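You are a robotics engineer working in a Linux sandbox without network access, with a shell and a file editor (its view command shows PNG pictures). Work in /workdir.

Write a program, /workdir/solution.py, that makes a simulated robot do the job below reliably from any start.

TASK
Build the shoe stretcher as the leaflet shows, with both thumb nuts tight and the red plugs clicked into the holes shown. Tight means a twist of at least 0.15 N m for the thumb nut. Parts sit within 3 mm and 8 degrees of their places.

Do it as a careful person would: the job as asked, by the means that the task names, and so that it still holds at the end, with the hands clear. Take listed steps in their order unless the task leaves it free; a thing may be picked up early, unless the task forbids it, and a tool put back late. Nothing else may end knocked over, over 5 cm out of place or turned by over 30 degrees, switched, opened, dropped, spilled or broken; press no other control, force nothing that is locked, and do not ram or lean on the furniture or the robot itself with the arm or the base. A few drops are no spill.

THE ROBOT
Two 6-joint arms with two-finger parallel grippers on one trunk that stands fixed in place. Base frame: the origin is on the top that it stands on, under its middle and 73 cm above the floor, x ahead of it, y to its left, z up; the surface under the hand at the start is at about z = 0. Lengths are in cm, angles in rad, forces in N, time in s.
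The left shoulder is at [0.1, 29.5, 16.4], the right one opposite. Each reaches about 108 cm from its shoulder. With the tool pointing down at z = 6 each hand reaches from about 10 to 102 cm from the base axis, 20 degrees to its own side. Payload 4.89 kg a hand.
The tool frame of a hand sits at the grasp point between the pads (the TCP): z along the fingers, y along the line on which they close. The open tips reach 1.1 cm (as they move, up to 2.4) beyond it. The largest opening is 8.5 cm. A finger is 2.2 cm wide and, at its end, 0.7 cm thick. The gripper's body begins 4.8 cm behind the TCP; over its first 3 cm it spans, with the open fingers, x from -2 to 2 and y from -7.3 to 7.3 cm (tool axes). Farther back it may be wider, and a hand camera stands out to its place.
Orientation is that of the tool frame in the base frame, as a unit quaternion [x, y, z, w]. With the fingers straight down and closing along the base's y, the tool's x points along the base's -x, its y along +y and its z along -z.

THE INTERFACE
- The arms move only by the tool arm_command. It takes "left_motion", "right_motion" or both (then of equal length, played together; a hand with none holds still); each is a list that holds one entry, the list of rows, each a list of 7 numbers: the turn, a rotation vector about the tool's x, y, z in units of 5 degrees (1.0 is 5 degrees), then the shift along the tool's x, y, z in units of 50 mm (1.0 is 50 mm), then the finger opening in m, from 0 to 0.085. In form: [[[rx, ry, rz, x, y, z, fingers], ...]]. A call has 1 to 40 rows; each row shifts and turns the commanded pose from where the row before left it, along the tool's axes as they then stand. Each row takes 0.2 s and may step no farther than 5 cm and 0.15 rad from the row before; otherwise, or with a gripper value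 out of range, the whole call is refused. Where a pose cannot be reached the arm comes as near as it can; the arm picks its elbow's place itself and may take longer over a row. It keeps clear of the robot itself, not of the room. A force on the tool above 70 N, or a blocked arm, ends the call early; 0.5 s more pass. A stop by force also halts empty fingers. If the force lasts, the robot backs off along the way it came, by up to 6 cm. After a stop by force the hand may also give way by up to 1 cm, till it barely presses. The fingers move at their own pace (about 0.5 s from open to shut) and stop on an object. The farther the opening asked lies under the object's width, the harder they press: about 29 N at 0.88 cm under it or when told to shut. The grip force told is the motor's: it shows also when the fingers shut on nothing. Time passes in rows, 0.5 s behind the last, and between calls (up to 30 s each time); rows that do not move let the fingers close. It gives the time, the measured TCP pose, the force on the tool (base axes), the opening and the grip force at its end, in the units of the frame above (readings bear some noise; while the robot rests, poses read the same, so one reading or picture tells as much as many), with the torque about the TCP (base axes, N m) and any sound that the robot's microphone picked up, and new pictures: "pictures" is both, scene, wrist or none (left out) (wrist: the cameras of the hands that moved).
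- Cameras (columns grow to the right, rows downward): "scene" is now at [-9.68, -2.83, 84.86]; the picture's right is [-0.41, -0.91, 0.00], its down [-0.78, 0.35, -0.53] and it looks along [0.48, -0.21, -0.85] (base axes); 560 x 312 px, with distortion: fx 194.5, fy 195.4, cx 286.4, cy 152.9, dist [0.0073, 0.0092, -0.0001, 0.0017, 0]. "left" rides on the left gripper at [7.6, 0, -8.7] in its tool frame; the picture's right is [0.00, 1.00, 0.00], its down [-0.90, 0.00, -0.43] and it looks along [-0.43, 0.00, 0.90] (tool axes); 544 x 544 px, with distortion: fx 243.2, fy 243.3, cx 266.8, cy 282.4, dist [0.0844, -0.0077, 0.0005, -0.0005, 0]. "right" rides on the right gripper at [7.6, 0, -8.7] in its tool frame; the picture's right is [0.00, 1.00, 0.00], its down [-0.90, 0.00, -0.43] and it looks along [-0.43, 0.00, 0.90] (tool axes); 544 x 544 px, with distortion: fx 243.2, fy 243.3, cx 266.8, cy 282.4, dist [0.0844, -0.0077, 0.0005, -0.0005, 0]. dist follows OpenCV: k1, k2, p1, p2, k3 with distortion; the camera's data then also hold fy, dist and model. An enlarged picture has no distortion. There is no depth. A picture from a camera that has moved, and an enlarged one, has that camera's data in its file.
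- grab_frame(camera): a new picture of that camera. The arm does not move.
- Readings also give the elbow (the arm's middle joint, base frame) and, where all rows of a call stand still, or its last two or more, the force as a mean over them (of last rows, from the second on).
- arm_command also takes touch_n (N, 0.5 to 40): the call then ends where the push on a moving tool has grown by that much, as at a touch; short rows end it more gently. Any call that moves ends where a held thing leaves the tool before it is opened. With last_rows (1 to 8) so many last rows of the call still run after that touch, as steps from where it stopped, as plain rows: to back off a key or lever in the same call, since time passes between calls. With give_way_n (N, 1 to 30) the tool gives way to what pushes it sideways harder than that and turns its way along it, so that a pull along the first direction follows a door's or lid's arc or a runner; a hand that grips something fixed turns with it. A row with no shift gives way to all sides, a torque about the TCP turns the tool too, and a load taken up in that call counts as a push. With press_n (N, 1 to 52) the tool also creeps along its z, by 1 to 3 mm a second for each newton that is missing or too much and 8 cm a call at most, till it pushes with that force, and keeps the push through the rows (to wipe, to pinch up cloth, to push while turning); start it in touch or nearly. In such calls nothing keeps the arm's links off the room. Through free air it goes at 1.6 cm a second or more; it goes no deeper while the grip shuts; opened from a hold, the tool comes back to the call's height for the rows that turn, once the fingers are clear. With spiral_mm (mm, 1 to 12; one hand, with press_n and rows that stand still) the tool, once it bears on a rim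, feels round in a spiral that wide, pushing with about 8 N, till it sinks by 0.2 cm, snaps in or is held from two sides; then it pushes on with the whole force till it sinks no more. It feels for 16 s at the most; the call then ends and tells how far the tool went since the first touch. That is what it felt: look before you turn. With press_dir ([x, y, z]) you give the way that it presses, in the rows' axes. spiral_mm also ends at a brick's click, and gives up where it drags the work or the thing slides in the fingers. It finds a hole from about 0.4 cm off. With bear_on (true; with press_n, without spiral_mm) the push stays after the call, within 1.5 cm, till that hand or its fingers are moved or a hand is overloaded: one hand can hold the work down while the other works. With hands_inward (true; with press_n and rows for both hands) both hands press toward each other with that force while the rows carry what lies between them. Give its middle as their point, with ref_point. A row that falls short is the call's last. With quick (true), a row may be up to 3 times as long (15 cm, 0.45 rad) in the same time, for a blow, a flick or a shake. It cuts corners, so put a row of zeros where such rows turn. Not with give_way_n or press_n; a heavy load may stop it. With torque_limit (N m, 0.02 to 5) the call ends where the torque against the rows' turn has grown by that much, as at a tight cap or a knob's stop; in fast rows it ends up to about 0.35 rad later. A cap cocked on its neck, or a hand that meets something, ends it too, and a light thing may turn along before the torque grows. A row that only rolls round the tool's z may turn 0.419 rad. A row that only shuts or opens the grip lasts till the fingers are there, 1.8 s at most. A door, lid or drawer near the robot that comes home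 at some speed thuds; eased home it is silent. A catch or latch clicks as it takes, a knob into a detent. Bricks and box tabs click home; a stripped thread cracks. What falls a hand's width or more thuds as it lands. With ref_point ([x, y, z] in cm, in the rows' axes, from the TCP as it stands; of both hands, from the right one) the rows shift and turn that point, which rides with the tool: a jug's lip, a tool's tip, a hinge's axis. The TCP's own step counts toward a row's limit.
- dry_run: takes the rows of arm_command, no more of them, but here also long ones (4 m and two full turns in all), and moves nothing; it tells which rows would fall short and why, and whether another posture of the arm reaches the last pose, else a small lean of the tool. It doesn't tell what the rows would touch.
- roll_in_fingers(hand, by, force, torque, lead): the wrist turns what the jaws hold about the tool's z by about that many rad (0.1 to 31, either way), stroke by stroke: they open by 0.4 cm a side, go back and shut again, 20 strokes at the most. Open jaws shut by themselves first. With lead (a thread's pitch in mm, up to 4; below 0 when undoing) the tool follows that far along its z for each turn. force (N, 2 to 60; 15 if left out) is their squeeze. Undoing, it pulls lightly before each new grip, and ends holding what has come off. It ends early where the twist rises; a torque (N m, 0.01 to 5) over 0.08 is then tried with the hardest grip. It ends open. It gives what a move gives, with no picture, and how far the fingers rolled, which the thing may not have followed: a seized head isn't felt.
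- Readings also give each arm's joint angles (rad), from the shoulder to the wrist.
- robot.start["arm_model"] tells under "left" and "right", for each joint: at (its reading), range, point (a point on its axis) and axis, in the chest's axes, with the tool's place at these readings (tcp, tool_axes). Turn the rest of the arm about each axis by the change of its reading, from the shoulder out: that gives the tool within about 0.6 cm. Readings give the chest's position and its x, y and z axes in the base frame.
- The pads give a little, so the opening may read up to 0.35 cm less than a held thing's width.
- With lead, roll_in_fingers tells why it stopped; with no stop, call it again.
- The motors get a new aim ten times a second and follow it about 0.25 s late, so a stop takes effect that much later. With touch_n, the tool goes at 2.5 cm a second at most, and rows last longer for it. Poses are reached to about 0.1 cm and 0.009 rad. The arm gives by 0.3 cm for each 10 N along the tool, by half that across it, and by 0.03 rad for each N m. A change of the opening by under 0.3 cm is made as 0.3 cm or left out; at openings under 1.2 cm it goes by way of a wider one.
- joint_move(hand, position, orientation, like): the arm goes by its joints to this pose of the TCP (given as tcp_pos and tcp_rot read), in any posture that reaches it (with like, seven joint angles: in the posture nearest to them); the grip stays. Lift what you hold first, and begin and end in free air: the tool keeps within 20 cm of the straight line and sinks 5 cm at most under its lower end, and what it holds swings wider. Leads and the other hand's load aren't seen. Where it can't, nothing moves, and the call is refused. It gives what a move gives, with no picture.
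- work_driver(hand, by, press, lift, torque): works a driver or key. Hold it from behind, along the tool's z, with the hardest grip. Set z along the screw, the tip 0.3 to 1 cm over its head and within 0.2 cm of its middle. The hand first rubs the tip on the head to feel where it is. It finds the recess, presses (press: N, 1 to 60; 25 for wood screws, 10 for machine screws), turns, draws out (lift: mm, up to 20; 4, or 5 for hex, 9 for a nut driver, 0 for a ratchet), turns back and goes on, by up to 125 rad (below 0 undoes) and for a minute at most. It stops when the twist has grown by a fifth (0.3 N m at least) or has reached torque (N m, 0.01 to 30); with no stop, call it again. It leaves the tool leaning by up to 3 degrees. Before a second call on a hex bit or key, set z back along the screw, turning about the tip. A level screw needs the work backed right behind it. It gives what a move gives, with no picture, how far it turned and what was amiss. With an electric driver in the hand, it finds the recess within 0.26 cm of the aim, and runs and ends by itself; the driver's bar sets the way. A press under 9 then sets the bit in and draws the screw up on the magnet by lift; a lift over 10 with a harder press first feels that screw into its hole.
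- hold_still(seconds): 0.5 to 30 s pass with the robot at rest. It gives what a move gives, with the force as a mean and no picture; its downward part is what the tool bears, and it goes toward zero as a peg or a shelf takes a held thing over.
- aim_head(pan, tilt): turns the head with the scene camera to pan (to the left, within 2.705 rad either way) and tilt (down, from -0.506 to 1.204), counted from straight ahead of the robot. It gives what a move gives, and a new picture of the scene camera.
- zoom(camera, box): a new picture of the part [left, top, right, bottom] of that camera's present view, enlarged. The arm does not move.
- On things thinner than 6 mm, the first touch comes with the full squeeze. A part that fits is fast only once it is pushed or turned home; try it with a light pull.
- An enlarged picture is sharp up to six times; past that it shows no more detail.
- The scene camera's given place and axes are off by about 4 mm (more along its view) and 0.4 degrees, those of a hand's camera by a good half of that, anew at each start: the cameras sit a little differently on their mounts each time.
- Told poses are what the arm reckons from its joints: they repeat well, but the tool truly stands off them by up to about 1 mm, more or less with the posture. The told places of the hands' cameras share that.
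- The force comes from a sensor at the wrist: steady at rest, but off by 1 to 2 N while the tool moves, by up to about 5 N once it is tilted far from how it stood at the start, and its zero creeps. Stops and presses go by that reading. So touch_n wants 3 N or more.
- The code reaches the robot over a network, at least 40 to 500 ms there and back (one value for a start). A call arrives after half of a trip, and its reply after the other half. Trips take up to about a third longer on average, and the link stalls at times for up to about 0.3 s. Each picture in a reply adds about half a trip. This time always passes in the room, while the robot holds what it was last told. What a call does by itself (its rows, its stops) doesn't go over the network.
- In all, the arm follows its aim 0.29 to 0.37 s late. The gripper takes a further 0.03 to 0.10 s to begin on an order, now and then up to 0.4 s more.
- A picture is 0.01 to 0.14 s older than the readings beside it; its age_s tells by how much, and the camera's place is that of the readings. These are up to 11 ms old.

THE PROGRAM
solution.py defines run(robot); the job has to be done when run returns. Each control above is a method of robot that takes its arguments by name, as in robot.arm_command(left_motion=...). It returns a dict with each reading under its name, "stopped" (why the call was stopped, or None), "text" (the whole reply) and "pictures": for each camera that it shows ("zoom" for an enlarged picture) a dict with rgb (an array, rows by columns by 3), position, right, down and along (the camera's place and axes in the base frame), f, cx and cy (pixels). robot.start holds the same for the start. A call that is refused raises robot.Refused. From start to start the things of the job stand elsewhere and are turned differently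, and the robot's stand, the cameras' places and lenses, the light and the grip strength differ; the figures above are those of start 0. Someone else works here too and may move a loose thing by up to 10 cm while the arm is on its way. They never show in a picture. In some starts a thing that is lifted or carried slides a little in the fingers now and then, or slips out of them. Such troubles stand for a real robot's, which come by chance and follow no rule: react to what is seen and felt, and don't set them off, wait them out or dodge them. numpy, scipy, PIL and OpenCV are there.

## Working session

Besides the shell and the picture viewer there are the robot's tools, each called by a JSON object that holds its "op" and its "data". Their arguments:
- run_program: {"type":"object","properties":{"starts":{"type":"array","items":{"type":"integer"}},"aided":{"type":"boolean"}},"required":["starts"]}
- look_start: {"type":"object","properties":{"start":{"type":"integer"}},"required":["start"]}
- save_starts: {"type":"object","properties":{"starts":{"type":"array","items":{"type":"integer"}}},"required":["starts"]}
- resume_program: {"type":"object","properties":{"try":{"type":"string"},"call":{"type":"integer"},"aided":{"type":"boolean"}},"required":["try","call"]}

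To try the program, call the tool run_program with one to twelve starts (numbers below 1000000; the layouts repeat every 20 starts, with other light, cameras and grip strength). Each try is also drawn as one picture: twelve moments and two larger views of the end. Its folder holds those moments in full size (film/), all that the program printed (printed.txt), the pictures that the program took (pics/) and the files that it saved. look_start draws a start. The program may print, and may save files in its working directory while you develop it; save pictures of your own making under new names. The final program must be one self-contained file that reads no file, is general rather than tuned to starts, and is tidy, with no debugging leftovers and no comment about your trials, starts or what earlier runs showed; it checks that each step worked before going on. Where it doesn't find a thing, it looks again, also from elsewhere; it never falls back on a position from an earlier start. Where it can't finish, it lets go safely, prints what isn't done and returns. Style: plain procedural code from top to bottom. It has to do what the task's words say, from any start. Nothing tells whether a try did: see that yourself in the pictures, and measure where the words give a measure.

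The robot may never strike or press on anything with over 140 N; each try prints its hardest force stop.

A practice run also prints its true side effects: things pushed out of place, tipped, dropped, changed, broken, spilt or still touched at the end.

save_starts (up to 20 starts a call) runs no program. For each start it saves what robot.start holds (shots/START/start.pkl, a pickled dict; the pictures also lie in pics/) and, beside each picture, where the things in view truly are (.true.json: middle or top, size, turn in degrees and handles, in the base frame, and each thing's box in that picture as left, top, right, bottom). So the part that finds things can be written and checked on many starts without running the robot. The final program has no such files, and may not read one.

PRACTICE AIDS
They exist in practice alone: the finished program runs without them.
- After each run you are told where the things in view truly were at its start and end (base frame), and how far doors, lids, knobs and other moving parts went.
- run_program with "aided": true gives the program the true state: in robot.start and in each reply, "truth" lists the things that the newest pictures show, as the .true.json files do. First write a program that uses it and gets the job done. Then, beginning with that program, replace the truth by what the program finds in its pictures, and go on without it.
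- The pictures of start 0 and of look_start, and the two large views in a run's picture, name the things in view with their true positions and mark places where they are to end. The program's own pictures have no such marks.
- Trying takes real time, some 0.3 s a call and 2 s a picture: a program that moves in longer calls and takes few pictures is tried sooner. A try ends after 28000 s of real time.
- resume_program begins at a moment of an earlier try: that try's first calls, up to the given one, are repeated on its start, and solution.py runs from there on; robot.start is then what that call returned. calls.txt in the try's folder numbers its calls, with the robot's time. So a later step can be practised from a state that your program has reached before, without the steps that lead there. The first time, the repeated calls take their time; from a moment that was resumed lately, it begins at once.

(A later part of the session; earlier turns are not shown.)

```bash
cd /workdir && cat src/30_*.py src/40_*.py
```

```text
# ---------------------------------------------------------------- moving

HANDS = ("left", "right")
SIDE = {"left": 1, "right": -1}
TRAVEL_HEIGHT = 12.3
job = Record()


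class Trouble(Exception):
    """A step did not go as planned."""


class Unreachable(Trouble):
    """The hand that was asked cannot get there."""


def other(hand):
    return HANDS[hand == "left"]


def tool(hand):
    return frame(job.reading[hand + "_tcp_pos"], Rotation.from_quat(job.reading[hand + "_tcp_rot"]).as_matrix())


def width(hand):
    return job.reading[hand + "_grip_width"]


def pointing_down(position, yaw=0.0, pitch=0.0):
    """A tool pose; at yaw 0 the camera is on the robot's side, and pitch swings the fingers away from it."""
    return frame(position, turn(UP * yaw) @ turn([0, -pitch, 0]) @ DOWN)


def easy_yaw(hand, position):
    """The tool yaw at which the wrist stands in the middle of its range."""
    offset = np.asarray(position)[:2] - job.arm_base[hand]
    return np.arctan2(offset[1], offset[0]) + SIDE[hand] * np.arcsin(min(1, 13.4 / norm(offset)))


def lean_and_yaw(hand, pose):
    """A tool pose's lean from the vertical, and its yaw counted from the easy one."""
    lean = swing(UP, -pose[:3, 2])
    return lean, wrap(yaw_of(turn(-lean) @ pose[:3, :3] @ DOWN) - easy_yaw(hand, pose[:3, 3]))


def path(hand, goals, step, twist=0.135):
    """Tool poses in even steps through the goals, turning the way that the wrist allows."""
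    poses = [tool(hand)]
    for goal in goals:
        start = poses[-1]
        (lean, yaw), (end_lean, end_yaw) = lean_and_yaw(hand, start), lean_and_yaw(hand, goal)
        yaw += easy_yaw(hand, start[:3, 3])
        end_yaw += easy_yaw(hand, goal[:3, 3])
        if gap(start, goal)[0] < 15 and gap(start, goal)[1] < 0.2:
            end_yaw = yaw + wrap(end_yaw - yaw)
        count = int(max(gap(start, goal)[0] / step, np.hypot(norm(end_lean - lean), end_yaw - yaw) / twist)) + 1
        poses += [frame(start[:3, 3] + (goal[:3, 3] - start[:3, 3]) * share,
                        turn(lean + (end_lean - lean) * share) @ turn(UP * (yaw + (end_yaw - yaw) * share)) @ DOWN)
                  for share in np.arange(1, count + 1) / count]
    return poses


def rows_along(hand, poses):
    steps = [six(inv(a) @ b) for a, b in zip(poses, poses[1:])]
    return [[*map(float, step[3:] / np.radians(5)), *map(float, step[:3] / 5), float(job.opening[hand]) / 100]
            for step in steps]


def command(hand, rows, **options):
    """Plays rows on one arm; returns why it was stopped, if it was."""
    for first in range(0, len(rows), 40):
        job.reading = job.robot.arm_command(**{hand + "_motion": [rows[first:first + 40]]}, **options)
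        job.clicked |= "snap" in job.reading["text"]
        if job.reading["stopped"]:
            break
    check_loads()
    return job.reading["stopped"]


def still_rows(hand, count):
    return rows_along(hand, [np.eye(4)] * (count + 1))


def move(hand, *goals, step=4.0, **options):
    return command(hand, rows_along(hand, path(hand, goals, step)) + still_rows(hand, 2), **options)


def settle(hand, goal, step=4.0, within=0.11):
    """Moves to a pose in free air and corrects what the arm is off by."""
    for _ in range(3):
        if move(hand, goal, step=step):
            raise Trouble(f"the {hand} arm was stopped: {job.reading['stopped']}")
        distance, angle = gap(tool(hand), goal)
        if distance < within and angle < within / 11:
            return
    if distance > 0.3 + within or angle > 0.05:
        raise Trouble(f"the {hand} arm falls short")


def creep(hand, shift):
    """Shifts the tool across its axis by less than the arm's smallest step: slightly turned out, straight back."""
    x, y, _ = shift @ tool(hand)[:3, :3]
    angle = min(np.hypot(x, y) / 0.8, 0.14)
    out, turned = frame(0.8 * unit(np.array([y, -x, 0]))), flat([0, 0, 0], angle)
    aside = turned @ out @ inv(turned)
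    command(hand, rows_along(hand, [np.eye(4), turned, turned @ out, aside, aside @ inv(out)]) + still_rows(hand, 3))


def slide(hand, shift, step, **options):
    """Moves the tool along a straight line from where it is."""
    count = int(norm(shift) / step - 1e-6) + 1
    poses = [shifted(tool(hand), shift * k / count) for k in range(count + 1)]
    return command(hand, rows_along(hand, poses) + still_rows(hand, 2), **options)


def set_fingers(hand, opening):
    job.opening[hand] = float(np.clip(opening, 0, 8.5))
    command(hand, still_rows(hand, 1))


def lift(hand):
    if tool(hand)[2, 3] < TRAVEL_HEIGHT - 0.5:
        slide(hand, UP * (TRAVEL_HEIGHT - tool(hand)[2, 3]), 1.5)


def sink(hand, depth):
    """Lowers the tool by up to depth, until something holds it up for good."""
    goal = tool(hand)[2, 3] - depth
    while (start := tool(hand)[2, 3]) > goal + 0.05:
        if not slide(hand, UP * (goal - start), 0.15, touch_n=4) or start - tool(hand)[2, 3] < 0.3:
            return


def route(start, goal):
    """Way points up, across and down."""
    if norm(start[:2, 3] - goal[:2, 3]) < 1.5 and gap(start, goal)[1] < 0.2:
        return [goal]
    return [at_height(start, max(TRAVEL_HEIGHT, start[2, 3])), at_height(goal, max(TRAVEL_HEIGHT, goal[2, 3])), goal]


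def travel(hand, goal):
    if move(hand, *route(tool(hand), goal), step=2.5 if job.load[hand] else 4.0):
        raise Trouble(f"the {hand} arm was stopped: {job.reading['stopped']}")
    if gap(tool(hand), goal)[0] > 0.4:
        settle(hand, goal, within=0.4)


def lower(hand, goal):
    """Travels to a pose among the things, feeling its way on the last stretch."""
    travel(hand, at_height(goal, max(TRAVEL_HEIGHT, goal[2, 3])))
    if move(hand, goal, step=0.5, touch_n=8):
        raise Trouble(f"the {hand} hand met something on its way down")


def rest_pose(hand):
    return pointing_down([38, SIDE[hand] * 52, 28])


def park(hand):
    if gap(tool(hand), rest_pose(hand))[0] > 3:
        travel(hand, rest_pose(hand))


def arm_outline(hand, pose, opening):
    """Outer points of the gripper, the camera and, with a margin, the wrist."""
    wrist = apply(pose, [0, 0, -24])
    outward = turn(UP * easy_yaw(hand, wrist))[:, 1]
    bend = wrist - 10 * unit(np.cross(pose[:3, 2], outward))
    return np.vstack([apply(pose, gripper_model(opening, True).corners),
                      around([wrist, bend, bend + 13 * SIDE[hand] * outward], 9)])


def floor_gap(points, rim=1.0):
    """How high the points stay over the table and the board, whose blue top is taken with a rim that wide."""
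    on_board = (np.abs(apply(inv(job.board), points)[:, :2]) < job.board_size + rim).all(1)
    return (points[:, 2] - BOARD_TOP * on_board).min()


def keeps_clear(hand, pose):
    """Whether the hand at that pose stays off the leaflet and the table."""
    points = arm_outline(hand, pose, 5.0)
    return floor_gap(points) > -0.5 and depth_in(LEAFLET.planes[0], apply(inv(job.leaflet), points)).max() < -1.5


def can_reach(hand, *poses):
    """Whether the hand can travel to the poses, one after the other."""
    goals, start = [], tool(hand)
    for pose in poses:
        goals += route(start, pose)
        start = pose
    if any(abs(lean_and_yaw(hand, pose)[1]) > 2.9 for pose in poses):
        return False
    if not all(keeps_clear(hand, pose) for pose in path(hand, goals, 8, 0.4)[1:]):
        return False
    rows = rows_along(hand, path(hand, goals, 60, 1.0))
    return "fall short" not in job.robot.dry_run(**{hand + "_motion": [rows]})["text"]

# ---------------------------------------------------------------- fitting models to pictures

# The logarithms of red against blue, and of green against both, for BLUE, WOOD, BRASS, GREY and RED.
SHADES = np.array([(-0.5, 0.02), (0.55, 0.07), (1.0, 0.3), (0.0, 0.01), (1.0, -0.3)], np.float32)


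def told_camera(picture):
    axes = np.column_stack([picture["right"], picture["down"], picture["along"]])
    return frame(picture["position"], Rotation.from_matrix(axes).as_matrix())


def camera(view):
    return view.told @ job.camera_error[view.hand]


def project(view, points):
    seen = apply(inv(camera(view)), points)
    return seen[..., :2] / np.maximum(seen[..., 2:], 0.1) * view.f + view.centre


def sample(image, pixels):
    grid = np.asarray(pixels, np.float32).reshape(len(pixels), -1, 2)
    values = cv2.remap(image, grid[..., 0], grid[..., 1], cv2.INTER_LINEAR, borderMode=cv2.BORDER_REPLICATE)
    return values.reshape(np.shape(pixels)[:-1] + image.shape[2:])


def photograph(hand, points=None):
    """An enlarged picture from a hand's camera that takes in the points, or all that it sees."""
    lens = job.robot.start["pictures"][hand]
    size = np.array(lens["rgb"].shape[1::-1])
    middle, half = size / 2, size.min() / 2
    if points is not None:
        seen = apply(inv(tool(hand) @ job.mount[hand]), points)
        rays = seen[:, :2] / np.maximum(seen[:, 2:], 1)
        stretch = 1 + lens["dist"][0] * np.minimum((rays ** 2).sum(1, keepdims=True), 2)
        pixels = np.clip(rays * stretch * lens["f"] + [lens["cx"], lens["cy"]], 0, size)
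        half = np.clip(np.ptp(pixels, axis=0).max() / 2, 46, half)
        middle = np.clip((pixels.min(0) + pixels.max(0)) / 2, half, size - half)
    picture = job.robot.zoom(camera=hand, box=[int(v) for v in (*(middle - half), *(middle + half))])["pictures"]["zoom"]
    return make_view(hand, picture, tool(hand), width(hand))


def make_view(hand, picture, tool_pose, opening):
    """A picture with its camera, the gripper in front of it and how well each pixel agrees with each shade.

    The first picture of each camera tells its colour cast, from the blue board.
    """
    rgb = picture["rgb"].astype(np.float32)
    red, green, blue = np.log(cv2.GaussianBlur(rgb, (0, 0), 0.7) + 4).transpose(2, 0, 1)
    if hand not in job.cast:
        warmth = cv2.blur(red - blue, (7, 7))
        job.cast[hand] = np.median(warmth[warmth < np.percentile(warmth, 4) + 0.12]) - SHADES[BLUE, 0]
    warmth, greenness = red - blue - job.cast[hand], green - (red + blue) / 2
    distance = np.array([((warmth - w) / 0.3) ** 2 + ((greenness - g) / 0.13) ** 2 for w, g in SHADES])
    likeness = np.exp(distance.min(0) - distance)
    return Record(hand=hand, told=told_camera(picture), tool=tool_pose, gripper=gripper_model(opening),
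                  f=picture["f"], centre=np.array([picture["cx"], picture["cy"]]), light=(red + green + blue) / 3,
                  soft=cv2.GaussianBlur(np.sqrt(rgb), (0, 0), 0.9), shades=np.float32(likeness / likeness.sum(0)))


def facing(hand, target, distance, yaw=0.0, slant=0.0, pitch=0.0):
    """The tool pose at which the camera sees the target from that far, along a line slanted from the vertical."""
    pose = pointing_down([0, 0, 0], yaw, pitch)
    sight = turn(UP * yaw) @ [np.sin(slant), 0, -np.cos(slant)]
    return shifted(pose, target - distance * sight - apply(pose, job.mount[hand][:3, 3]))


def in_sight(view, points, blockers=()):
    """Which points lie in the picture and are hidden neither by the gripper nor by the blockers (model, pose)."""
    pixels, eye = project(view, points), camera(view)[:3, 3]
    clear = ((pixels > 6) & (pixels < np.array(view.light.shape[::-1]) - 7)).all(1)
    points = points + 0.3 * unit(eye - points)
    for model, pose in [(view.gripper, view.tool), *blockers]:
        back = inv(pose)
        clear[clear] = ~hidden(apply(back, points[clear]), apply(back, eye), model, 0.08)
    return clear


def visible_edges(view, model, pose, blockers):
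    eye = apply(inv(pose), camera(view)[:3, 3])
    first, second = ((eye - model.point) * model.n1).sum(1), ((eye - model.point) * model.n2).sum(1)
    chosen = np.flatnonzero((first * second < 0) | (model.sharp & (first > 0) & (second > 0)))
    chosen = chosen[~hidden(model.point[chosen], eye, model)]
    return chosen[in_sight(view, apply(pose, model.point[chosen]), blockers)]


def scan_edges(view, model, pose, chosen, reach, pivot):
    """The picture's contrast along a line across each chosen edge, and how the edge moves with the pose."""
    eye = camera(view)
    points = apply(pose, model.point[chosen])
    pixels = project(view, points)
    pixel = (points - eye[:3, 3]) @ eye[:3, 2] / view.f
    along = project(view, points + 0.01 * model.tangent[chosen] @ pose[:3, :3].T) - pixels
    weight = model.weight[chosen] * norm(along, axis=1) * pixel / 0.01
    along = unit(along)
    across = along[:, ::-1] * [1, -1]
    span = int(np.clip(reach / np.median(pixel), 3, 60))
    steps = np.arange(-span - 1, span + 2)
    profile = sum(sample(view.soft, (pixels + along * k)[:, None] + across[:, None] * steps[:, None])
                  for k in (-1.5, 0, 1.5)) / 3
    direction = across @ eye[:3, :2].T - (across * (pixels - view.centre)).sum(1, keepdims=True) / view.f * eye[:3, 2]
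    direction = direction @ pivot[:3, :3]
    return Record(contrast=norm(profile[:, 2:] - profile[:, :-2], axis=2), span=span, pixel=pixel, weight=weight,
                  slopes=np.hstack([direction, np.cross(apply(inv(pivot), points), direction)]))


def best_guess(scans, limits):
    """Of many small changes of the pose, the one that puts the edges on most contrast."""
    changes = np.vstack([np.zeros(6), np.random.default_rng(0).normal(size=(1500, 6)) * limits / 2])
    score = 0
    for scan in scans:
        contrast = cv2.GaussianBlur(scan.contrast.clip(max=1.2), (0, 1), max(0.5, 0.04 / np.median(scan.pixel)))
        steps = (changes @ scan.slopes.T / scan.pixel).round().astype(int).clip(-scan.span, scan.span)
        score += contrast[np.arange(len(contrast)), steps + scan.span] @ scan.weight
    return changes[score.argmax()]


def nearest_edges(scan):
    """How far each edge lies from the likeliest peak of contrast, and how far that peak is to be trusted."""
    before, here, after = scan.contrast[:, :-2], scan.contrast[:, 1:-1], scan.contrast[:, 2:]
    steps, peaks = np.arange(1 - scan.span, scan.span), (here >= before) & (here >= after)
    best = np.arange(len(here)), (np.sqrt(here) * peaks * np.exp(-(steps / scan.span) ** 2)).argmax(1)
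    before, here, after = before[best], here[best], after[best]
    between = np.clip((before - after) / np.minimum(2 * (before + after) - 4 * here, -1e-6), -0.5, 0.5)
    return (steps[best[1]] + between) * scan.pixel, np.clip(here - 0.3, 0, 1) * peaks[best]


def least_change(scans, reach, firmness, pull):
    """The change of the pose that lays the edges on their peaks, and the share of them that it brings there."""
    offset, trust = np.hstack([nearest_edges(scan) for scan in scans])
    slopes, weight, pixel = map(np.concatenate, zip(*((scan.slopes, scan.weight, scan.pixel) for scan in scans)))
    change = np.zeros(6)
    for _ in range(5):
        vote = weight * trust / (0.06 * (1 + ((offset - slopes @ change) / (0.35 * reach + 0.2 * pixel)) ** 2)) ** 2
        change = np.linalg.solve(slopes.T @ (slopes * vote[:, None]) + np.diag(firmness),
                                 slopes.T @ (vote * offset) + firmness * pull)
    match = np.exp(-((offset - slopes @ change) / (0.05 + 0.5 * pixel)) ** 2)
    return change, (weight * trust * match).sum() / max(weight.sum(), 10)


def fit(model, expected, views, spread, blockers=(), reach=0.6, pivot=None):
    """Moves a pose, by about reach at most, until the model's edges lie on those of the pictures.

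    spread tells how far it is likely to be from the expected pose, along and about the pivot's axes.
    Returns the pose and the share of its visible edges that were found in place.
    """
    pivot = flat(apply(expected, model.middle), yaw_of(expected)) if pivot is None else pivot
    pose, spread, corners = expected, np.array(spread, float), apply(inv(pivot) @ expected, model.corners)
    levers = np.r_[1, 1, 1, [norm(np.delete(corners, axis, 1), axis=1).max() / 0.7 for axis in range(3)]]
    stages = [(True, radius) for radius in (reach, reach / 2.5) if radius > 0.2]
    for coarse, radius in stages + [(False, min(reach, radius)) for radius in (0.25, 0.15, 0.1)]:
        chosen = [(view, visible_edges(view, model, pose, blockers)) for view in views]
        scans = [scan_edges(view, model, pose, edges, radius * (1.3 if coarse else 1), pivot)
                 for view, edges in chosen if len(edges) > 5]
        if not scans:
            return pose, 0.0
        if coarse:
            change = best_guess(scans, np.minimum(2 * spread, radius / levers))
        else:
            change, share = least_change(scans, radius, spread ** -2, six(inv(pivot) @ expected @ inv(pose) @ pivot))
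        pose = pivot @ nudge(change) @ inv(pivot) @ pose
    return pose, share


def calibrate(hand, sightings):
    """Finds how the camera really sits on the hand from (view, pose) sightings of one thing at rest."""
    start = sightings[0][1]

    def misfit(unknowns):
        error, true = nudge(unknowns[:6]), start @ nudge(unknowns[6:])
        terms = [unknowns[:6] / [0.3, 0.3, 0.3, 0.004, 0.004, 0.004], [(true[2, 3] - BOARD_TOP) / 0.08]]
        for view, pose in sightings:
            pose = view.told @ error @ inv(camera(view)) @ pose
            off = apply(pose, [0, 0, 3]) - apply(true, [0, 0, 3])
            sight = unit(pose[:3, 3] - view.told[:3, 3])
            terms += [(off - 0.5 * sight * (off @ sight)) / 0.04, six(inv(true) @ pose)[3:] / 0.005]
        return np.concatenate(terms)

    result = least_squares(misfit, np.zeros(12), loss="soft_l1", f_scale=2)
    job.camera_error[hand] = nudge(result.x[:6])
    return start @ nudge(result.x[6:]), np.abs(result.fun).max()
```

```bash
cd /workdir && cat src/50_*.py src/60_*.py
```

```text
# ---------------------------------------------------------------- searching pictures

CELL = 0.3


def grid(centre, cells):
    """Points on the table, so many cells to each side of a centre."""
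    xs, ys = (middle + CELL * np.arange(-count, count + 1) for middle, count in zip(centre, cells))
    return np.dstack(np.meshgrid(xs, ys, [0], indexing="ij"))


def laid_out(view, image, ground):
    """What a picture shows at the points of a grid."""
    return cv2.remap(image, project(view, ground).astype(np.float32), None, cv2.INTER_LINEAR, borderValue=0)


def expected_shades(view, known):
    """For each pixel, the shade of the known thing (model, pose) or gripper that shows there, else -1."""
    image, eye = np.full(view.light.shape, -1, np.int16), camera(view)
    solids = [(apply(pose, points), shade) for model, pose in [(view.gripper, view.tool), *known]
              for points, shade, _ in model.solids]
    for points, shade in sorted(solids, key=lambda solid: solid[0][:, 2].max()):
        points = cut(points, eye[:3, 2], eye[:3, 3] @ eye[:3, 2] + 1)
        if len(points):
            outline = cv2.convexHull(project(view, points).round().astype(np.int32))
            cv2.polylines(cv2.fillConvexPoly(image, outline, shade), [outline], True, shade, 3)
    return image


def largest_patch(views, shade, ground):
    """Those points of a grid that make up the largest patch of one shade."""
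    seen = np.max([laid_out(view, view.shades[shade] * (expected_shades(view, []) < 0), ground) for view in views], 0)
    mask = cv2.morphologyEx(np.uint8(seen > 0.6), cv2.MORPH_OPEN, np.ones((5, 5)))
    count, labels, sizes, _ = cv2.connectedComponentsWithStats(cv2.morphologyEx(mask, cv2.MORPH_CLOSE, np.ones((15, 15))))
    if count < 2 or sizes[1:, 4].max() * CELL ** 2 < 60:
        raise Trouble("the board or the leaflet is not in sight")
    return ground[(labels == 1 + sizes[1:, 4].argmax()) & (mask > 0)]


def find_board(views):
    """The board's pose (x away from the robot) and half its depth and width."""
    points = largest_patch(views, BLUE, grid([34, 0], [113, 220]) + UP * BOARD_TOP)
    centre, _, angle = cv2.minAreaRect(points[:, :2].astype(np.float32))
    pose = flat([*centre, 0], wrap(4 * np.radians(angle)) / 4)
    return pose, np.abs(apply(inv(pose), points)[:, :2]).max(0)


def find_leaflet(views):
    """The middle of the foot of the leaflet, which stands behind the board and faces the robot."""
    points = largest_patch(views, GREY, grid(apply(job.board, [job.board_size[0] + 5, 0, 0]), [15, 140]))
    front = np.percentile(points[:, 0], 4)
    foot = points[points[:, 0] < front + 2]
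    return frame([front, (foot[:, 1].min() + foot[:, 1].max()) / 2, 0])


def clues(view, known):
    """Maps of the shades and, last, of small dark spots, without what wide surfaces or the known things explain."""
    maps, expected = view.shades.copy(), expected_shades(view, known)
    span = int(1.3 * view.f / camera(view)[2, 3]) | 1
    for shade, size, share in [(WOOD, 7, 0.55), (GREY, 4, 0.9)]:
        expanse = cv2.morphologyEx(cv2.blur(maps[shade], (5, 5)), cv2.MORPH_OPEN, np.ones((size * span, size * span)))
        maps[shade] *= 1 - share * expanse
    for shade, image in enumerate(maps):
        image[expected == shade] *= 0.15
    spots = np.min([cv2.morphologyEx(view.light, cv2.MORPH_BLACKHAT, np.uint8(line)) for line in
                    (np.ones((1, span)), np.ones((span, 1)), np.eye(span), np.eye(span)[::-1])], axis=0)
    spots = cv2.dilate(np.clip(spots / 0.4, 0, 1), np.ones((3, 3)))
    return np.concatenate([maps, [spots]]) * (expected != ANY)


def guesses(views, known, model, groups, centre, cells, count):
    """Where around a centre a model covers most of its shades, and its holes dark spots: (cover, pose).

    Each group lists poses to be shifted over the table, and gives count guesses at most.
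    """
    maps, rim = [clues(view, known) for view in views], int(model.radius / CELL) + 2
    ground, wider = grid(centre, cells), grid(centre, np.add(cells, rim))
    chosen, (rows, columns, _) = np.random.default_rng(0).permutation(len(model.skin))[:70], ground.shape

    @cache
    def layer(shade, height):
        return sum(laid_out(view, clue[shade], wider + UP * height) for view, clue in zip(views, maps)) / len(views)

    def peaks(pose):
        holes = [hole for hole, _, side in model.holes if side * pose[2, 2] > 0.6]
        points, middle = apply(pose, np.vstack([model.skin[chosen], *holes])), apply(pose, model.middle) * [1, 1, 0]
        weights = np.array([2 / len(chosen)] * len(chosen) + [1 / len(holes) for _ in holes])
        steps = ((points - middle) / CELL).round().astype(int) + rim
        cover = np.zeros((rows, columns), np.float32)
        for shade, height, weight, (row, column, _) in zip([*model.shade[chosen], *[-1] * len(holes)],
                                                           (points[:, 2] * 2).round() / 2, weights / weights.sum(), steps):
            cv2.scaleAdd(layer(shade, height)[row:row + rows, column:column + columns], weight, cover, cover)
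        top = (cover == cv2.dilate(cover, np.ones((7, 7)))) & (cover > 0.4)
        values, spots = cover[top], ground[top]
        return [(values[k], shifted(pose, spots[k] - middle)) for k in np.argsort(-values)[:count]]

    found = []
    for group in groups:
        kept = []
        for cover, pose in best_first(guess for pose in group for guess in peaks(pose)):
            gaps = (gap(pose @ frame(model.middle), taken @ frame(model.middle)) for _, taken in kept)
            if len(kept) < count and all(distance > 1.5 or angle > 0.4 for distance, angle in gaps):
                kept.append((cover, pose))
        found += kept
    return found


def best_first(scored):
    return sorted(scored, key=lambda entry: -entry[0])


def shade_match(view, model, pose, blockers=()):
    """How well the picture shows a model's shades at that pose, and the share of it that is in sight."""
    points, eye = apply(pose, model.skin), apply(inv(pose), camera(view)[:3, 3])
    facing_us = np.flatnonzero((unit(eye - model.skin) * model.skin_normal).sum(1) > 0.3)
    facing_us = facing_us[~hidden(model.skin[facing_us], eye, model)]
    seen = facing_us[in_sight(view, points[facing_us], blockers)]
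    if len(seen) < 3:
        return 0.0, 0.0
    column, row = project(view, points[seen]).round().astype(int).T
    return view.shades[model.shade[seen], row, column].mean(), len(seen) / len(facing_us)


# ---------------------------------------------------------------- keeping track of the parts

def tipped(pitch, roll=0.0):
    return frame(rotation=turn([0, pitch, 0]) @ turn([roll, 0, 0]))


def tilts(pitches, rolls=(0,)):
    return [tipped(pitch, roll) for pitch, roll in product(pitches, rolls)]


def half_kind(side):
    return Record(width=3.9, contact=(4.9, side * 0.35, 1.9), depth=0.65, yaws=(0, np.pi), steepest=0.3,
                  symmetry=1, turns=48, level=BOARD_TOP,
                  rests=[*tilts([0], [0, side * np.pi / 2, -side * np.pi / 2]), tipped(0.17, np.pi)],
                  tilts=tilts(np.linspace(-0.36, 0.36, 5), np.arange(-7, 9) * np.pi / 8),
                  lead_in=0.0, entry=STUD_TOP - SEAT, home=1.1, feel=False)


# Gripping: the width between the fingers, the spot that they grip, how far the tips reach past it, the tool's yaws
#   and how far it may lean on the part.
# Searching: how many turns about its axis leave the part the same, in how many steps of a turn it is searched for,
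#   how high its lowest point lies at first, how it can rest on the board (best first), how it may lie on other parts.
# Fitting: the height of the spot that enters first, the heights over the seat at which that spot meets its
#   counterpart and at which the part may be let go, and whether it may feel round for its hole.
KINDS = {
    "spindle": Record(width=0.72, contact=(-4.5, 0, 1.56), depth=0.96, yaws=(0, np.pi), steepest=0.55,
                      symmetry=1, turns=96, level=BOARD_TOP, rests=tilts([0], [0, 1.45, -1.45]),
                      tilts=tilts([-0.1, 0, 0.1], np.arange(-5, 6) * np.pi / 8)),
    "left half": half_kind(1),
    "right half": half_kind(-1),
    "plate": Record(width=2.8, contact=(0, 0, 0.15), depth=0.5, yaws=(np.pi / 2,), steepest=0.3,
                    symmetry=2, turns=24, level=1.7, rests=tilts([0]),
                    tilts=tilts(np.arange(-3, 5) * np.pi / 8, np.arange(6) * 0.28),
                    lead_in=0.0, entry=STUD_TOP - SEAT - HUMP, home=0.7, feel=True),
    "nut": Record(width=2.3, contact=(0, 0, 0.95), depth=0.4, yaws=(0,), steepest=0.3,
                  symmetry=12, turns=18, level=BOARD_TOP, rests=tilts([0, 0.73, np.pi / 2, np.pi]),
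                  tilts=tilts(np.linspace(0, np.pi, 11)),
                  lead_in=0.0, entry=STUD_TOP - SEAT - HUMP - PLATE_THICK, home=0.78, feel=True),
    "heel": Record(width=5.2, contact=(-0.2, 0, 2.4), depth=0.8, yaws=(0, np.pi, np.pi / 2, -np.pi / 2), steepest=0.55,
                   symmetry=1, turns=18, level=BOARD_TOP,
                   rests=tilts([0, np.pi / 2]) + tilts([0], [np.pi / 2, -np.pi / 2, np.pi]),
                   tilts=tilts(np.arange(-3, 4) * 0.45, np.arange(-6, 8) * np.pi / 7),
                   lead_in=2.2, entry=HEEL_PIN_TOP - SEAT, home=0.3, feel=True),
    "plug": Record(width=1.7, contact=(0, 0, 0.5), depth=0.28, yaws=(0,), steepest=0.55,
                   symmetry=12, turns=18, level=1.9, rests=tilts([0.98, np.pi / 2, 2.05, np.pi]),
                   tilts=tilts(np.linspace(0, np.pi, 11)),
                   lead_in=-PLUG_PIN, entry=PLUG_PIN, home=0.62, feel=True),
    "block": Record(symmetry=2, turns=48, level=BOARD_TOP)}
RESTING = [1, 1, 0.015, 0.015, 0.015, 0.2]
LYING = [1, 1, 0.2, 0.02, 0.02, 0.2]
ANYHOW = [1, 1, 0.6, 0.2, 0.2, 0.3]
SEATED = [0.1, 0.1, 0.4, 0.04, 0.04, 0.05]
IN_HAND = [0.15, 0.1, 0.7, 0.03, 0.06, 0.08]
HEIGHTS = range(7)
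LIKELY, SURE = 0.33, 0.42
LOOKOUTS = [(42, 27, 30, 0), (39, 16, 33, 0), (38, 40, 24, 0.6), (30, 14, 24, -0.8)]


def kind_of(name):
    return KINDS[name.rstrip(" 0123456789")]


def model_of(name):
    return job.stretcher if name == "spindle" else MODELS[name.rstrip(" 0123456789")]


def is_round(name):
    return kind_of(name).symmetry > 2


def things(*left_out):
    """Models and poses of all that is known to stand about, the leaflet first."""
    parts = [(model_of(name), pose) for name, pose in job.poses.items() if name not in left_out]
    return [(LEAFLET, job.leaflet), *parts]


def add_to_stretcher(name, seat):
    """From now on the part is seen and avoided as one with the spindle."""
    whole, part = job.stretcher, model_of(name)
    job.stretcher = shape(whole.solids + [(apply(seat, points), *looks) for points, *looks in part.solids],
                          whole.holes + [(apply(seat, centre), *size) for centre, *size in part.holes])
    job.seats[name] = seat
    del job.poses[name]


def lose(name):
    """From now on the part has to be searched for, first near where it was."""
    if name in job.poses:
        job.last_seen[name] = middle_of(name, job.poses.pop(name))


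def twins(name, pose):
    """The poses in which a part looks and fits the same."""
    count = kind_of(name).symmetry
    return [pose @ flat([0, 0, 0], 2 * np.pi * k / count) for k in range(count)]


def middle_of(name, pose):
    return apply(pose, model_of(name).middle)


def nearer_hand(point):
    return HANDS[int(point[1] < 0)]


def resting(name, pose, level=BOARD_TOP):
    """A pose lowered or raised until the part's lowest point lies at that level."""
    return above(pose, level - apply(pose, model_of(name).corners)[:, 2].min())


def level_off(name, pose):
    """Takes the small errors out of the pose of a part that stands level, and turns a tipped round part to suit."""
    centre, axis = middle_of(name, pose), pose[:3, 2]
    if abs(axis[2]) > np.cos(0.2 if is_round(name) else 0.07):
        pose = frame(centre, turn(swing(axis, UP * np.sign(axis[2])))) @ frame(-centre) @ pose
    elif is_round(name):
        pose = pose @ flat([0, 0, 0], np.arctan2(pose[2, 1], pose[2, 0]))
    return resting(name, pose) if gap(pose, resting(name, pose))[0] < 0.25 else pose


def room(pose, opening, *left_out):
    """How far a gripper at that pose stays from the parts about."""
    parts = [apply(inv(pose) @ place, np.vstack([model.point, model.skin])) for model, place in things(*left_out)[1:]]
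    points = np.vstack([UP * 20, *(points[norm(points, axis=1) < 18] for points in parts)])
    return min(-depth_in(planes, points).max() for planes in gripper_model(opening, True).planes)


def close_up(hand, name, pose, margin=1.0):
    return photograph(hand, around(apply(pose, model_of(name).corners), margin))


def judge(views, name, pose, spread, reach=0.9, others=()):
    """Fits a part to pictures. Gives a score from 0 to 1 for how surely they show it, and its pose."""
    model, known = model_of(name), [*things(name), *others]
    pose, quality = fit(model, pose, views, spread, known, reach)
    match, seen = np.transpose([shade_match(view, model, pose, known) for view in views])
    return quality * np.sqrt(match @ seen / max(seen.sum(), len(views) / 2)), pose


def search(views, name, attitudes, levels, spread, near=None, each=6):
    """Where pictures may show a part, near a point or anywhere about the board: (score, pose), best first.

    So many guesses are followed up for each attitude.
    """
    kind = kind_of(name)
    groups = [[resting(name, flat([0, 0, 0], 2 * np.pi * k / kind.turns) @ attitude, level) for level in levels
               for k in range(kind.turns // (kind.symmetry if abs(attitude[2, 2]) > 0.99 else 1))]
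              for attitude in attitudes]
    centre, extent = (job.board[:3, 3], job.board_size + 15) if near is None else (near, [3.0, 3.0])
    found = guesses(views, things(name), model_of(name), groups, centre, np.divide(extent, CELL).astype(int), each)
    found = [(0.0, cover, pose) for cover, pose in found]
    for kept in (len(found), len(found) // 12 + 2, 2):
        judged = [(cover, *judge(views, name, pose, spread)) for _, cover, pose in found[:kept]]
        found = best_first([(score * np.sqrt(cover), cover, pose) for cover, score, pose in judged] + found[kept:])
    return [(score, pose) for score, _, pose in found]


def distinct(name, found, places):
    """Those of the found poses that are not yet among the places; each is added to them."""
    for score, pose in found:
        if score > 0.08 and all(norm(middle_of(name, pose) - place) > 2.5 for place in places):
            places.append(middle_of(name, pose))
            yield pose


def spot(views, name):
    """Searches the hands' present wide pictures for a part that stands as at first, and notes where it is."""
    upright = name, [np.eye(4)], [kind_of(name).level], LYING
    found, view = max(((search([view], *upright), view) for view in views),
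                      key=lambda result: result[0][0][0] if result[0] else 0)
    for rough in islice(distinct(name, found, []), 3):
        for score, pose in search([close_up(view.hand, name, rough, 2.5)], *upright, middle_of(name, rough))[:1]:
            if score > SURE:
                job.poses[name] = resting(name, level_off(name, pose), kind_of(name).level)
                return


def lookout(hand, x, y, height, yaw):
    return pointing_down([x, SIDE[hand] * y, height], SIDE[hand] * yaw, -0.3)


def survey(names):
    """Finds the board, the leaflet and as many of the parts as both hands see from over the board."""
    views, job.poses = [], {}
    for hand in HANDS:
        move(hand, *route(tool(hand), lookout(hand, *LOOKOUTS[0])))
    for hand in HANDS:
        travel(hand, lookout(hand, *LOOKOUTS[job.retries % 2]))
        views.append(photograph(hand))
    job.board, job.board_size = find_board(views)
    job.leaflet = find_leaflet(views)
    for name in names:
        spot(views, name)


def viewpoint(hand, point, turn_by, slant, pitch=0.0):
    """A tool pose that looks at a point from near."""
    pose = facing(hand, point, 21, easy_yaw(hand, point) + turn_by, slant, pitch)
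    return at_height(pose, max(pose[2, 3], TRAVEL_HEIGHT))


def look_round(hand, name, pose, margin):
    """Brings a hand's camera to one clear view of a part after another, and gives the pictures."""
    point, sights = middle_of(name, pose), []
    park(other(hand))
    for slant, turn_by in product((0, 0.45, -0.3, 0.65), (0, 1.2, -1.2, 2.4, -2.4)):
        goal = viewpoint(hand, point, turn_by, slant)
        eye = (goal @ job.mount[hand])[:3, 3]
        sight = unit(eye - point)
        if all(sight @ earlier < 0.93 for earlier in sights) and not any(
                hidden(apply(inv(place), [point + sight]), apply(inv(place), eye), model)[0]
                for model, place in things(name)) and can_reach(hand, goal):
            travel(hand, goal)
            sights.append(sight)
            yield close_up(hand, name, pose, margin)


def best_pose(views, name, point):
    """The score and pose of a part near a point; other attitudes are tried where none of its rests fits well."""
    kind, best = kind_of(name), (0.0, None)
    for attitudes, each in [([np.eye(4), *kind.rests], 16), (kind.tilts, 500 // len(kind.tilts))]:
        for score, pose in search(views, name, attitudes, HEIGHTS, ANYHOW, point, min(each, 16)):
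            sunk = min(0, floor_gap(apply(pose, model_of(name).corners), -0.3) + 0.15)
            best = best_first([best, (score * np.exp(-(sunk / 0.35) ** 2), pose)])[0]
        if best[0] > 0.55:
            break
    return best


def make_out(name, rough):
    """Looks from three sides at a place where a part may lie in any way. Gives the best score and pose."""
    hand = nearer_hand(point := middle_of(name, rough))
    views = list(islice(chain(look_round(hand, name, rough, 2.5), look_round(other(hand), name, rough, 2.5)), 3))
    return best_pose(views, name, point) if len(views) > 1 else (0.0, None)


def take_stock(view):
    """Checks the known things against a wide picture, and searches it for those that are no longer in their places."""
    for name, pose in list(job.poses.items()):
        match, seen = shade_match(view, model_of(name), pose, things(name))
        if name == "spindle" and seen > 0.3:
            score, pose = judge([close_up(view.hand, name, pose)], name, pose, RESTING)
            if score > SURE:
                job.poses[name] = level_off(name, pose)
            else:
                spot([view], name)
        elif seen > 0.7 and match < 0.35:
            lose(name)
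            spot([view], name)


def find(name):
    """Looks for a part until it is found: from over where it was last, then from other places."""
    places, tried = [(hand, lookout(hand, *numbers)) for numbers in LOOKOUTS for hand in HANDS], []
    if (last := job.last_seen.get(name)) is not None:
        places.sort(key=lambda place: norm(place[1][:2, 3] - last[:2]))
        places.insert(0, (nearer_hand(last), pointing_down([np.clip(last[0] + 10, 34, 44), last[1], 22], 0, -0.3)))
    best = 0.3, None
    for hand, place in places:
        views = []
        park(other(hand))
        for pose in (shifted(place, [0, aside, 0]) for aside in (6, -6)):
            if can_reach(hand, pose):
                travel(hand, pose)
                views.append(photograph(hand))
                take_stock(views[-1])
        found = search(views, name, [np.eye(4), *kind_of(name).rests], HEIGHTS, ANYHOW) if views else []
        for rough in islice(distinct(name, found, tried), 2):
            best = best_first([best, make_out(name, rough)])[0]
            if best[0] > SURE:
                break
        if best[0] > SURE:
            break
    if best[1] is None:
        raise Trouble(f"the {name} is nowhere to be seen")
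    job.poses[name] = level_off(name, best[1])


def pose_of(name):
    if name not in job.poses:
        find(name)
    return job.poses[name]


def inspect(hand, name):
    """Measures a part from above, searching for it anew where it has moved. Gives the picture."""
    for _ in range(3):
        view = next(look_round(hand, name, pose_of(name), 2.0), None)
        if view is None:
            raise Unreachable(f"the {hand} hand cannot look at the {name}")
        score, pose = judge([view], name, job.poses[name], RESTING)
        if score > LIKELY:
            job.poses[name] = level_off(name, pose)
            return view
        lose(name)
    raise Trouble(f"the {name} cannot be made out")


def tune_camera(hand):
    """Looks at the spindle from several sides to learn how the camera sits on the hand."""
    survey(["spindle"])
    if "spindle" not in job.poses:
        raise Trouble("the spindle is not in sight")
    pose, views = job.poses["spindle"], []
    park(other(hand))
    for angles in [(0.3, 0.1, 0), (0.9, 0.1, -0.4), (1.8, 0.2, 0), (0, 0.5, 0.35), (-0.9, 0.1, -0.4), (-1.8, 0.2, 0),
                   (-2.5, 0.2, 0), (2.5, 0.2, 0), (0, -0.2, -0.4), (1.2, 0.5, 0.3), (-1.2, 0.5, 0.3)]:
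        goal = viewpoint(hand, apply(pose, [0, 0, 3]), *angles)
        if len(views) < 6 and room(goal, job.opening[hand]) > 1 and can_reach(hand, goal):
            travel(hand, goal)
            views.append(close_up(hand, "spindle", pose, 1.4))
    for reach in (1.1, 0.2):
        fits = [fit(job.stretcher, pose, [view], [1, 1, 0.4, 0.02, 0.02, 0.05], reach=reach) for view in views]
        sightings = [(view, seen) for view, (seen, quality) in zip(views, fits) if quality > 0.5]
        if len(sightings) < 4:
            raise Trouble("the spindle was seen from too few sides")
        pose, misfit = calibrate(hand, sightings)
    if misfit > 4 + job.retries:
        job.camera_error[hand] = np.eye(4)
        raise Trouble("the views of the spindle do not agree")


def plug_marks(view):
    """The holes (side, number) that the leaflet's view from above marks red, if the picture shows that view."""
    sheet = np.dstack(np.meshgrid(np.arange(0, 16, 0.04), np.arange(-27, -3, 0.04), [0], indexing="ij"))
    pixels = project(view, apply(job.leaflet @ tipped(-np.pi / 3), sheet))
    ink = cv2.morphologyEx(sample(view.light, pixels), cv2.MORPH_BLACKHAT, np.ones((81, 81))) > 0.3
    wood, brass, red = (sample(view.shades[shade], pixels) for shade in (WOOD, BRASS, RED))
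    holes = {(side, number): (x, side * (STUD_Y + y)) for side in (1, -1) for number, (x, y) in enumerate(PLUG_HOLES)}
    count, labels = cv2.connectedComponents(np.uint8(ink | (wood + brass + red > 0.5)))
    for label in range(1, count):
        points, marked = sheet[labels == label][:, :2], (labels == label) & (red > 0.5)
        if marked.sum() < 60 or not 6 < np.ptp(points[:, 1]) < 11:
            continue
        forward = np.linalg.svd(points - points.mean(0), full_matrices=False)[2][0]
        forward *= np.sign((sheet[marked][:, :2].mean(0) - points.mean(0)) @ forward)
        axes = np.array([forward, [-forward[1], forward[0]]]).T
        low, high = (points @ axes).min(0), (points @ axes).max(0)
        _, _, sizes, centres = cv2.connectedComponentsWithStats(np.uint8(marked))
        dots = sample(np.float32(sheet[..., :2]), centres[1:][sizes[1:, 4] > 20]) @ axes
        dots = (dots - [high[0], (low[1] + high[1]) / 2]) * (TOE_X - BUTT_X) / (high[0] - low[0]) + [TOE_X, 0]
        marks = [hole for hole, place in holes.items() if norm(dots - place, axis=1).min() < 1.0]
        if len(marks) == len(dots) == 3:
            return sorted(marks, key=lambda hole: hole[1])
    return []


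def read_leaflet():
    """Reads from the leaflet which holes take the three plugs."""
    target = apply(job.leaflet, DRAWING + [0, (0, -3, 3)[job.retries % 3], 0])
    for hand, distance, slant in [("right", 26, 0.96), ("right", 30, 0.8), ("left", 28, 0.9)]:
        park(other(hand))
        pose = facing(hand, target, distance, 0, slant, 0.7)
        if can_reach(hand, pose):
            travel(hand, pose)
            for margin in (8, 12):
                if marks := plug_marks(photograph(hand, around(target, margin))):
                    return marks
    raise Trouble("the leaflet cannot be read")
```

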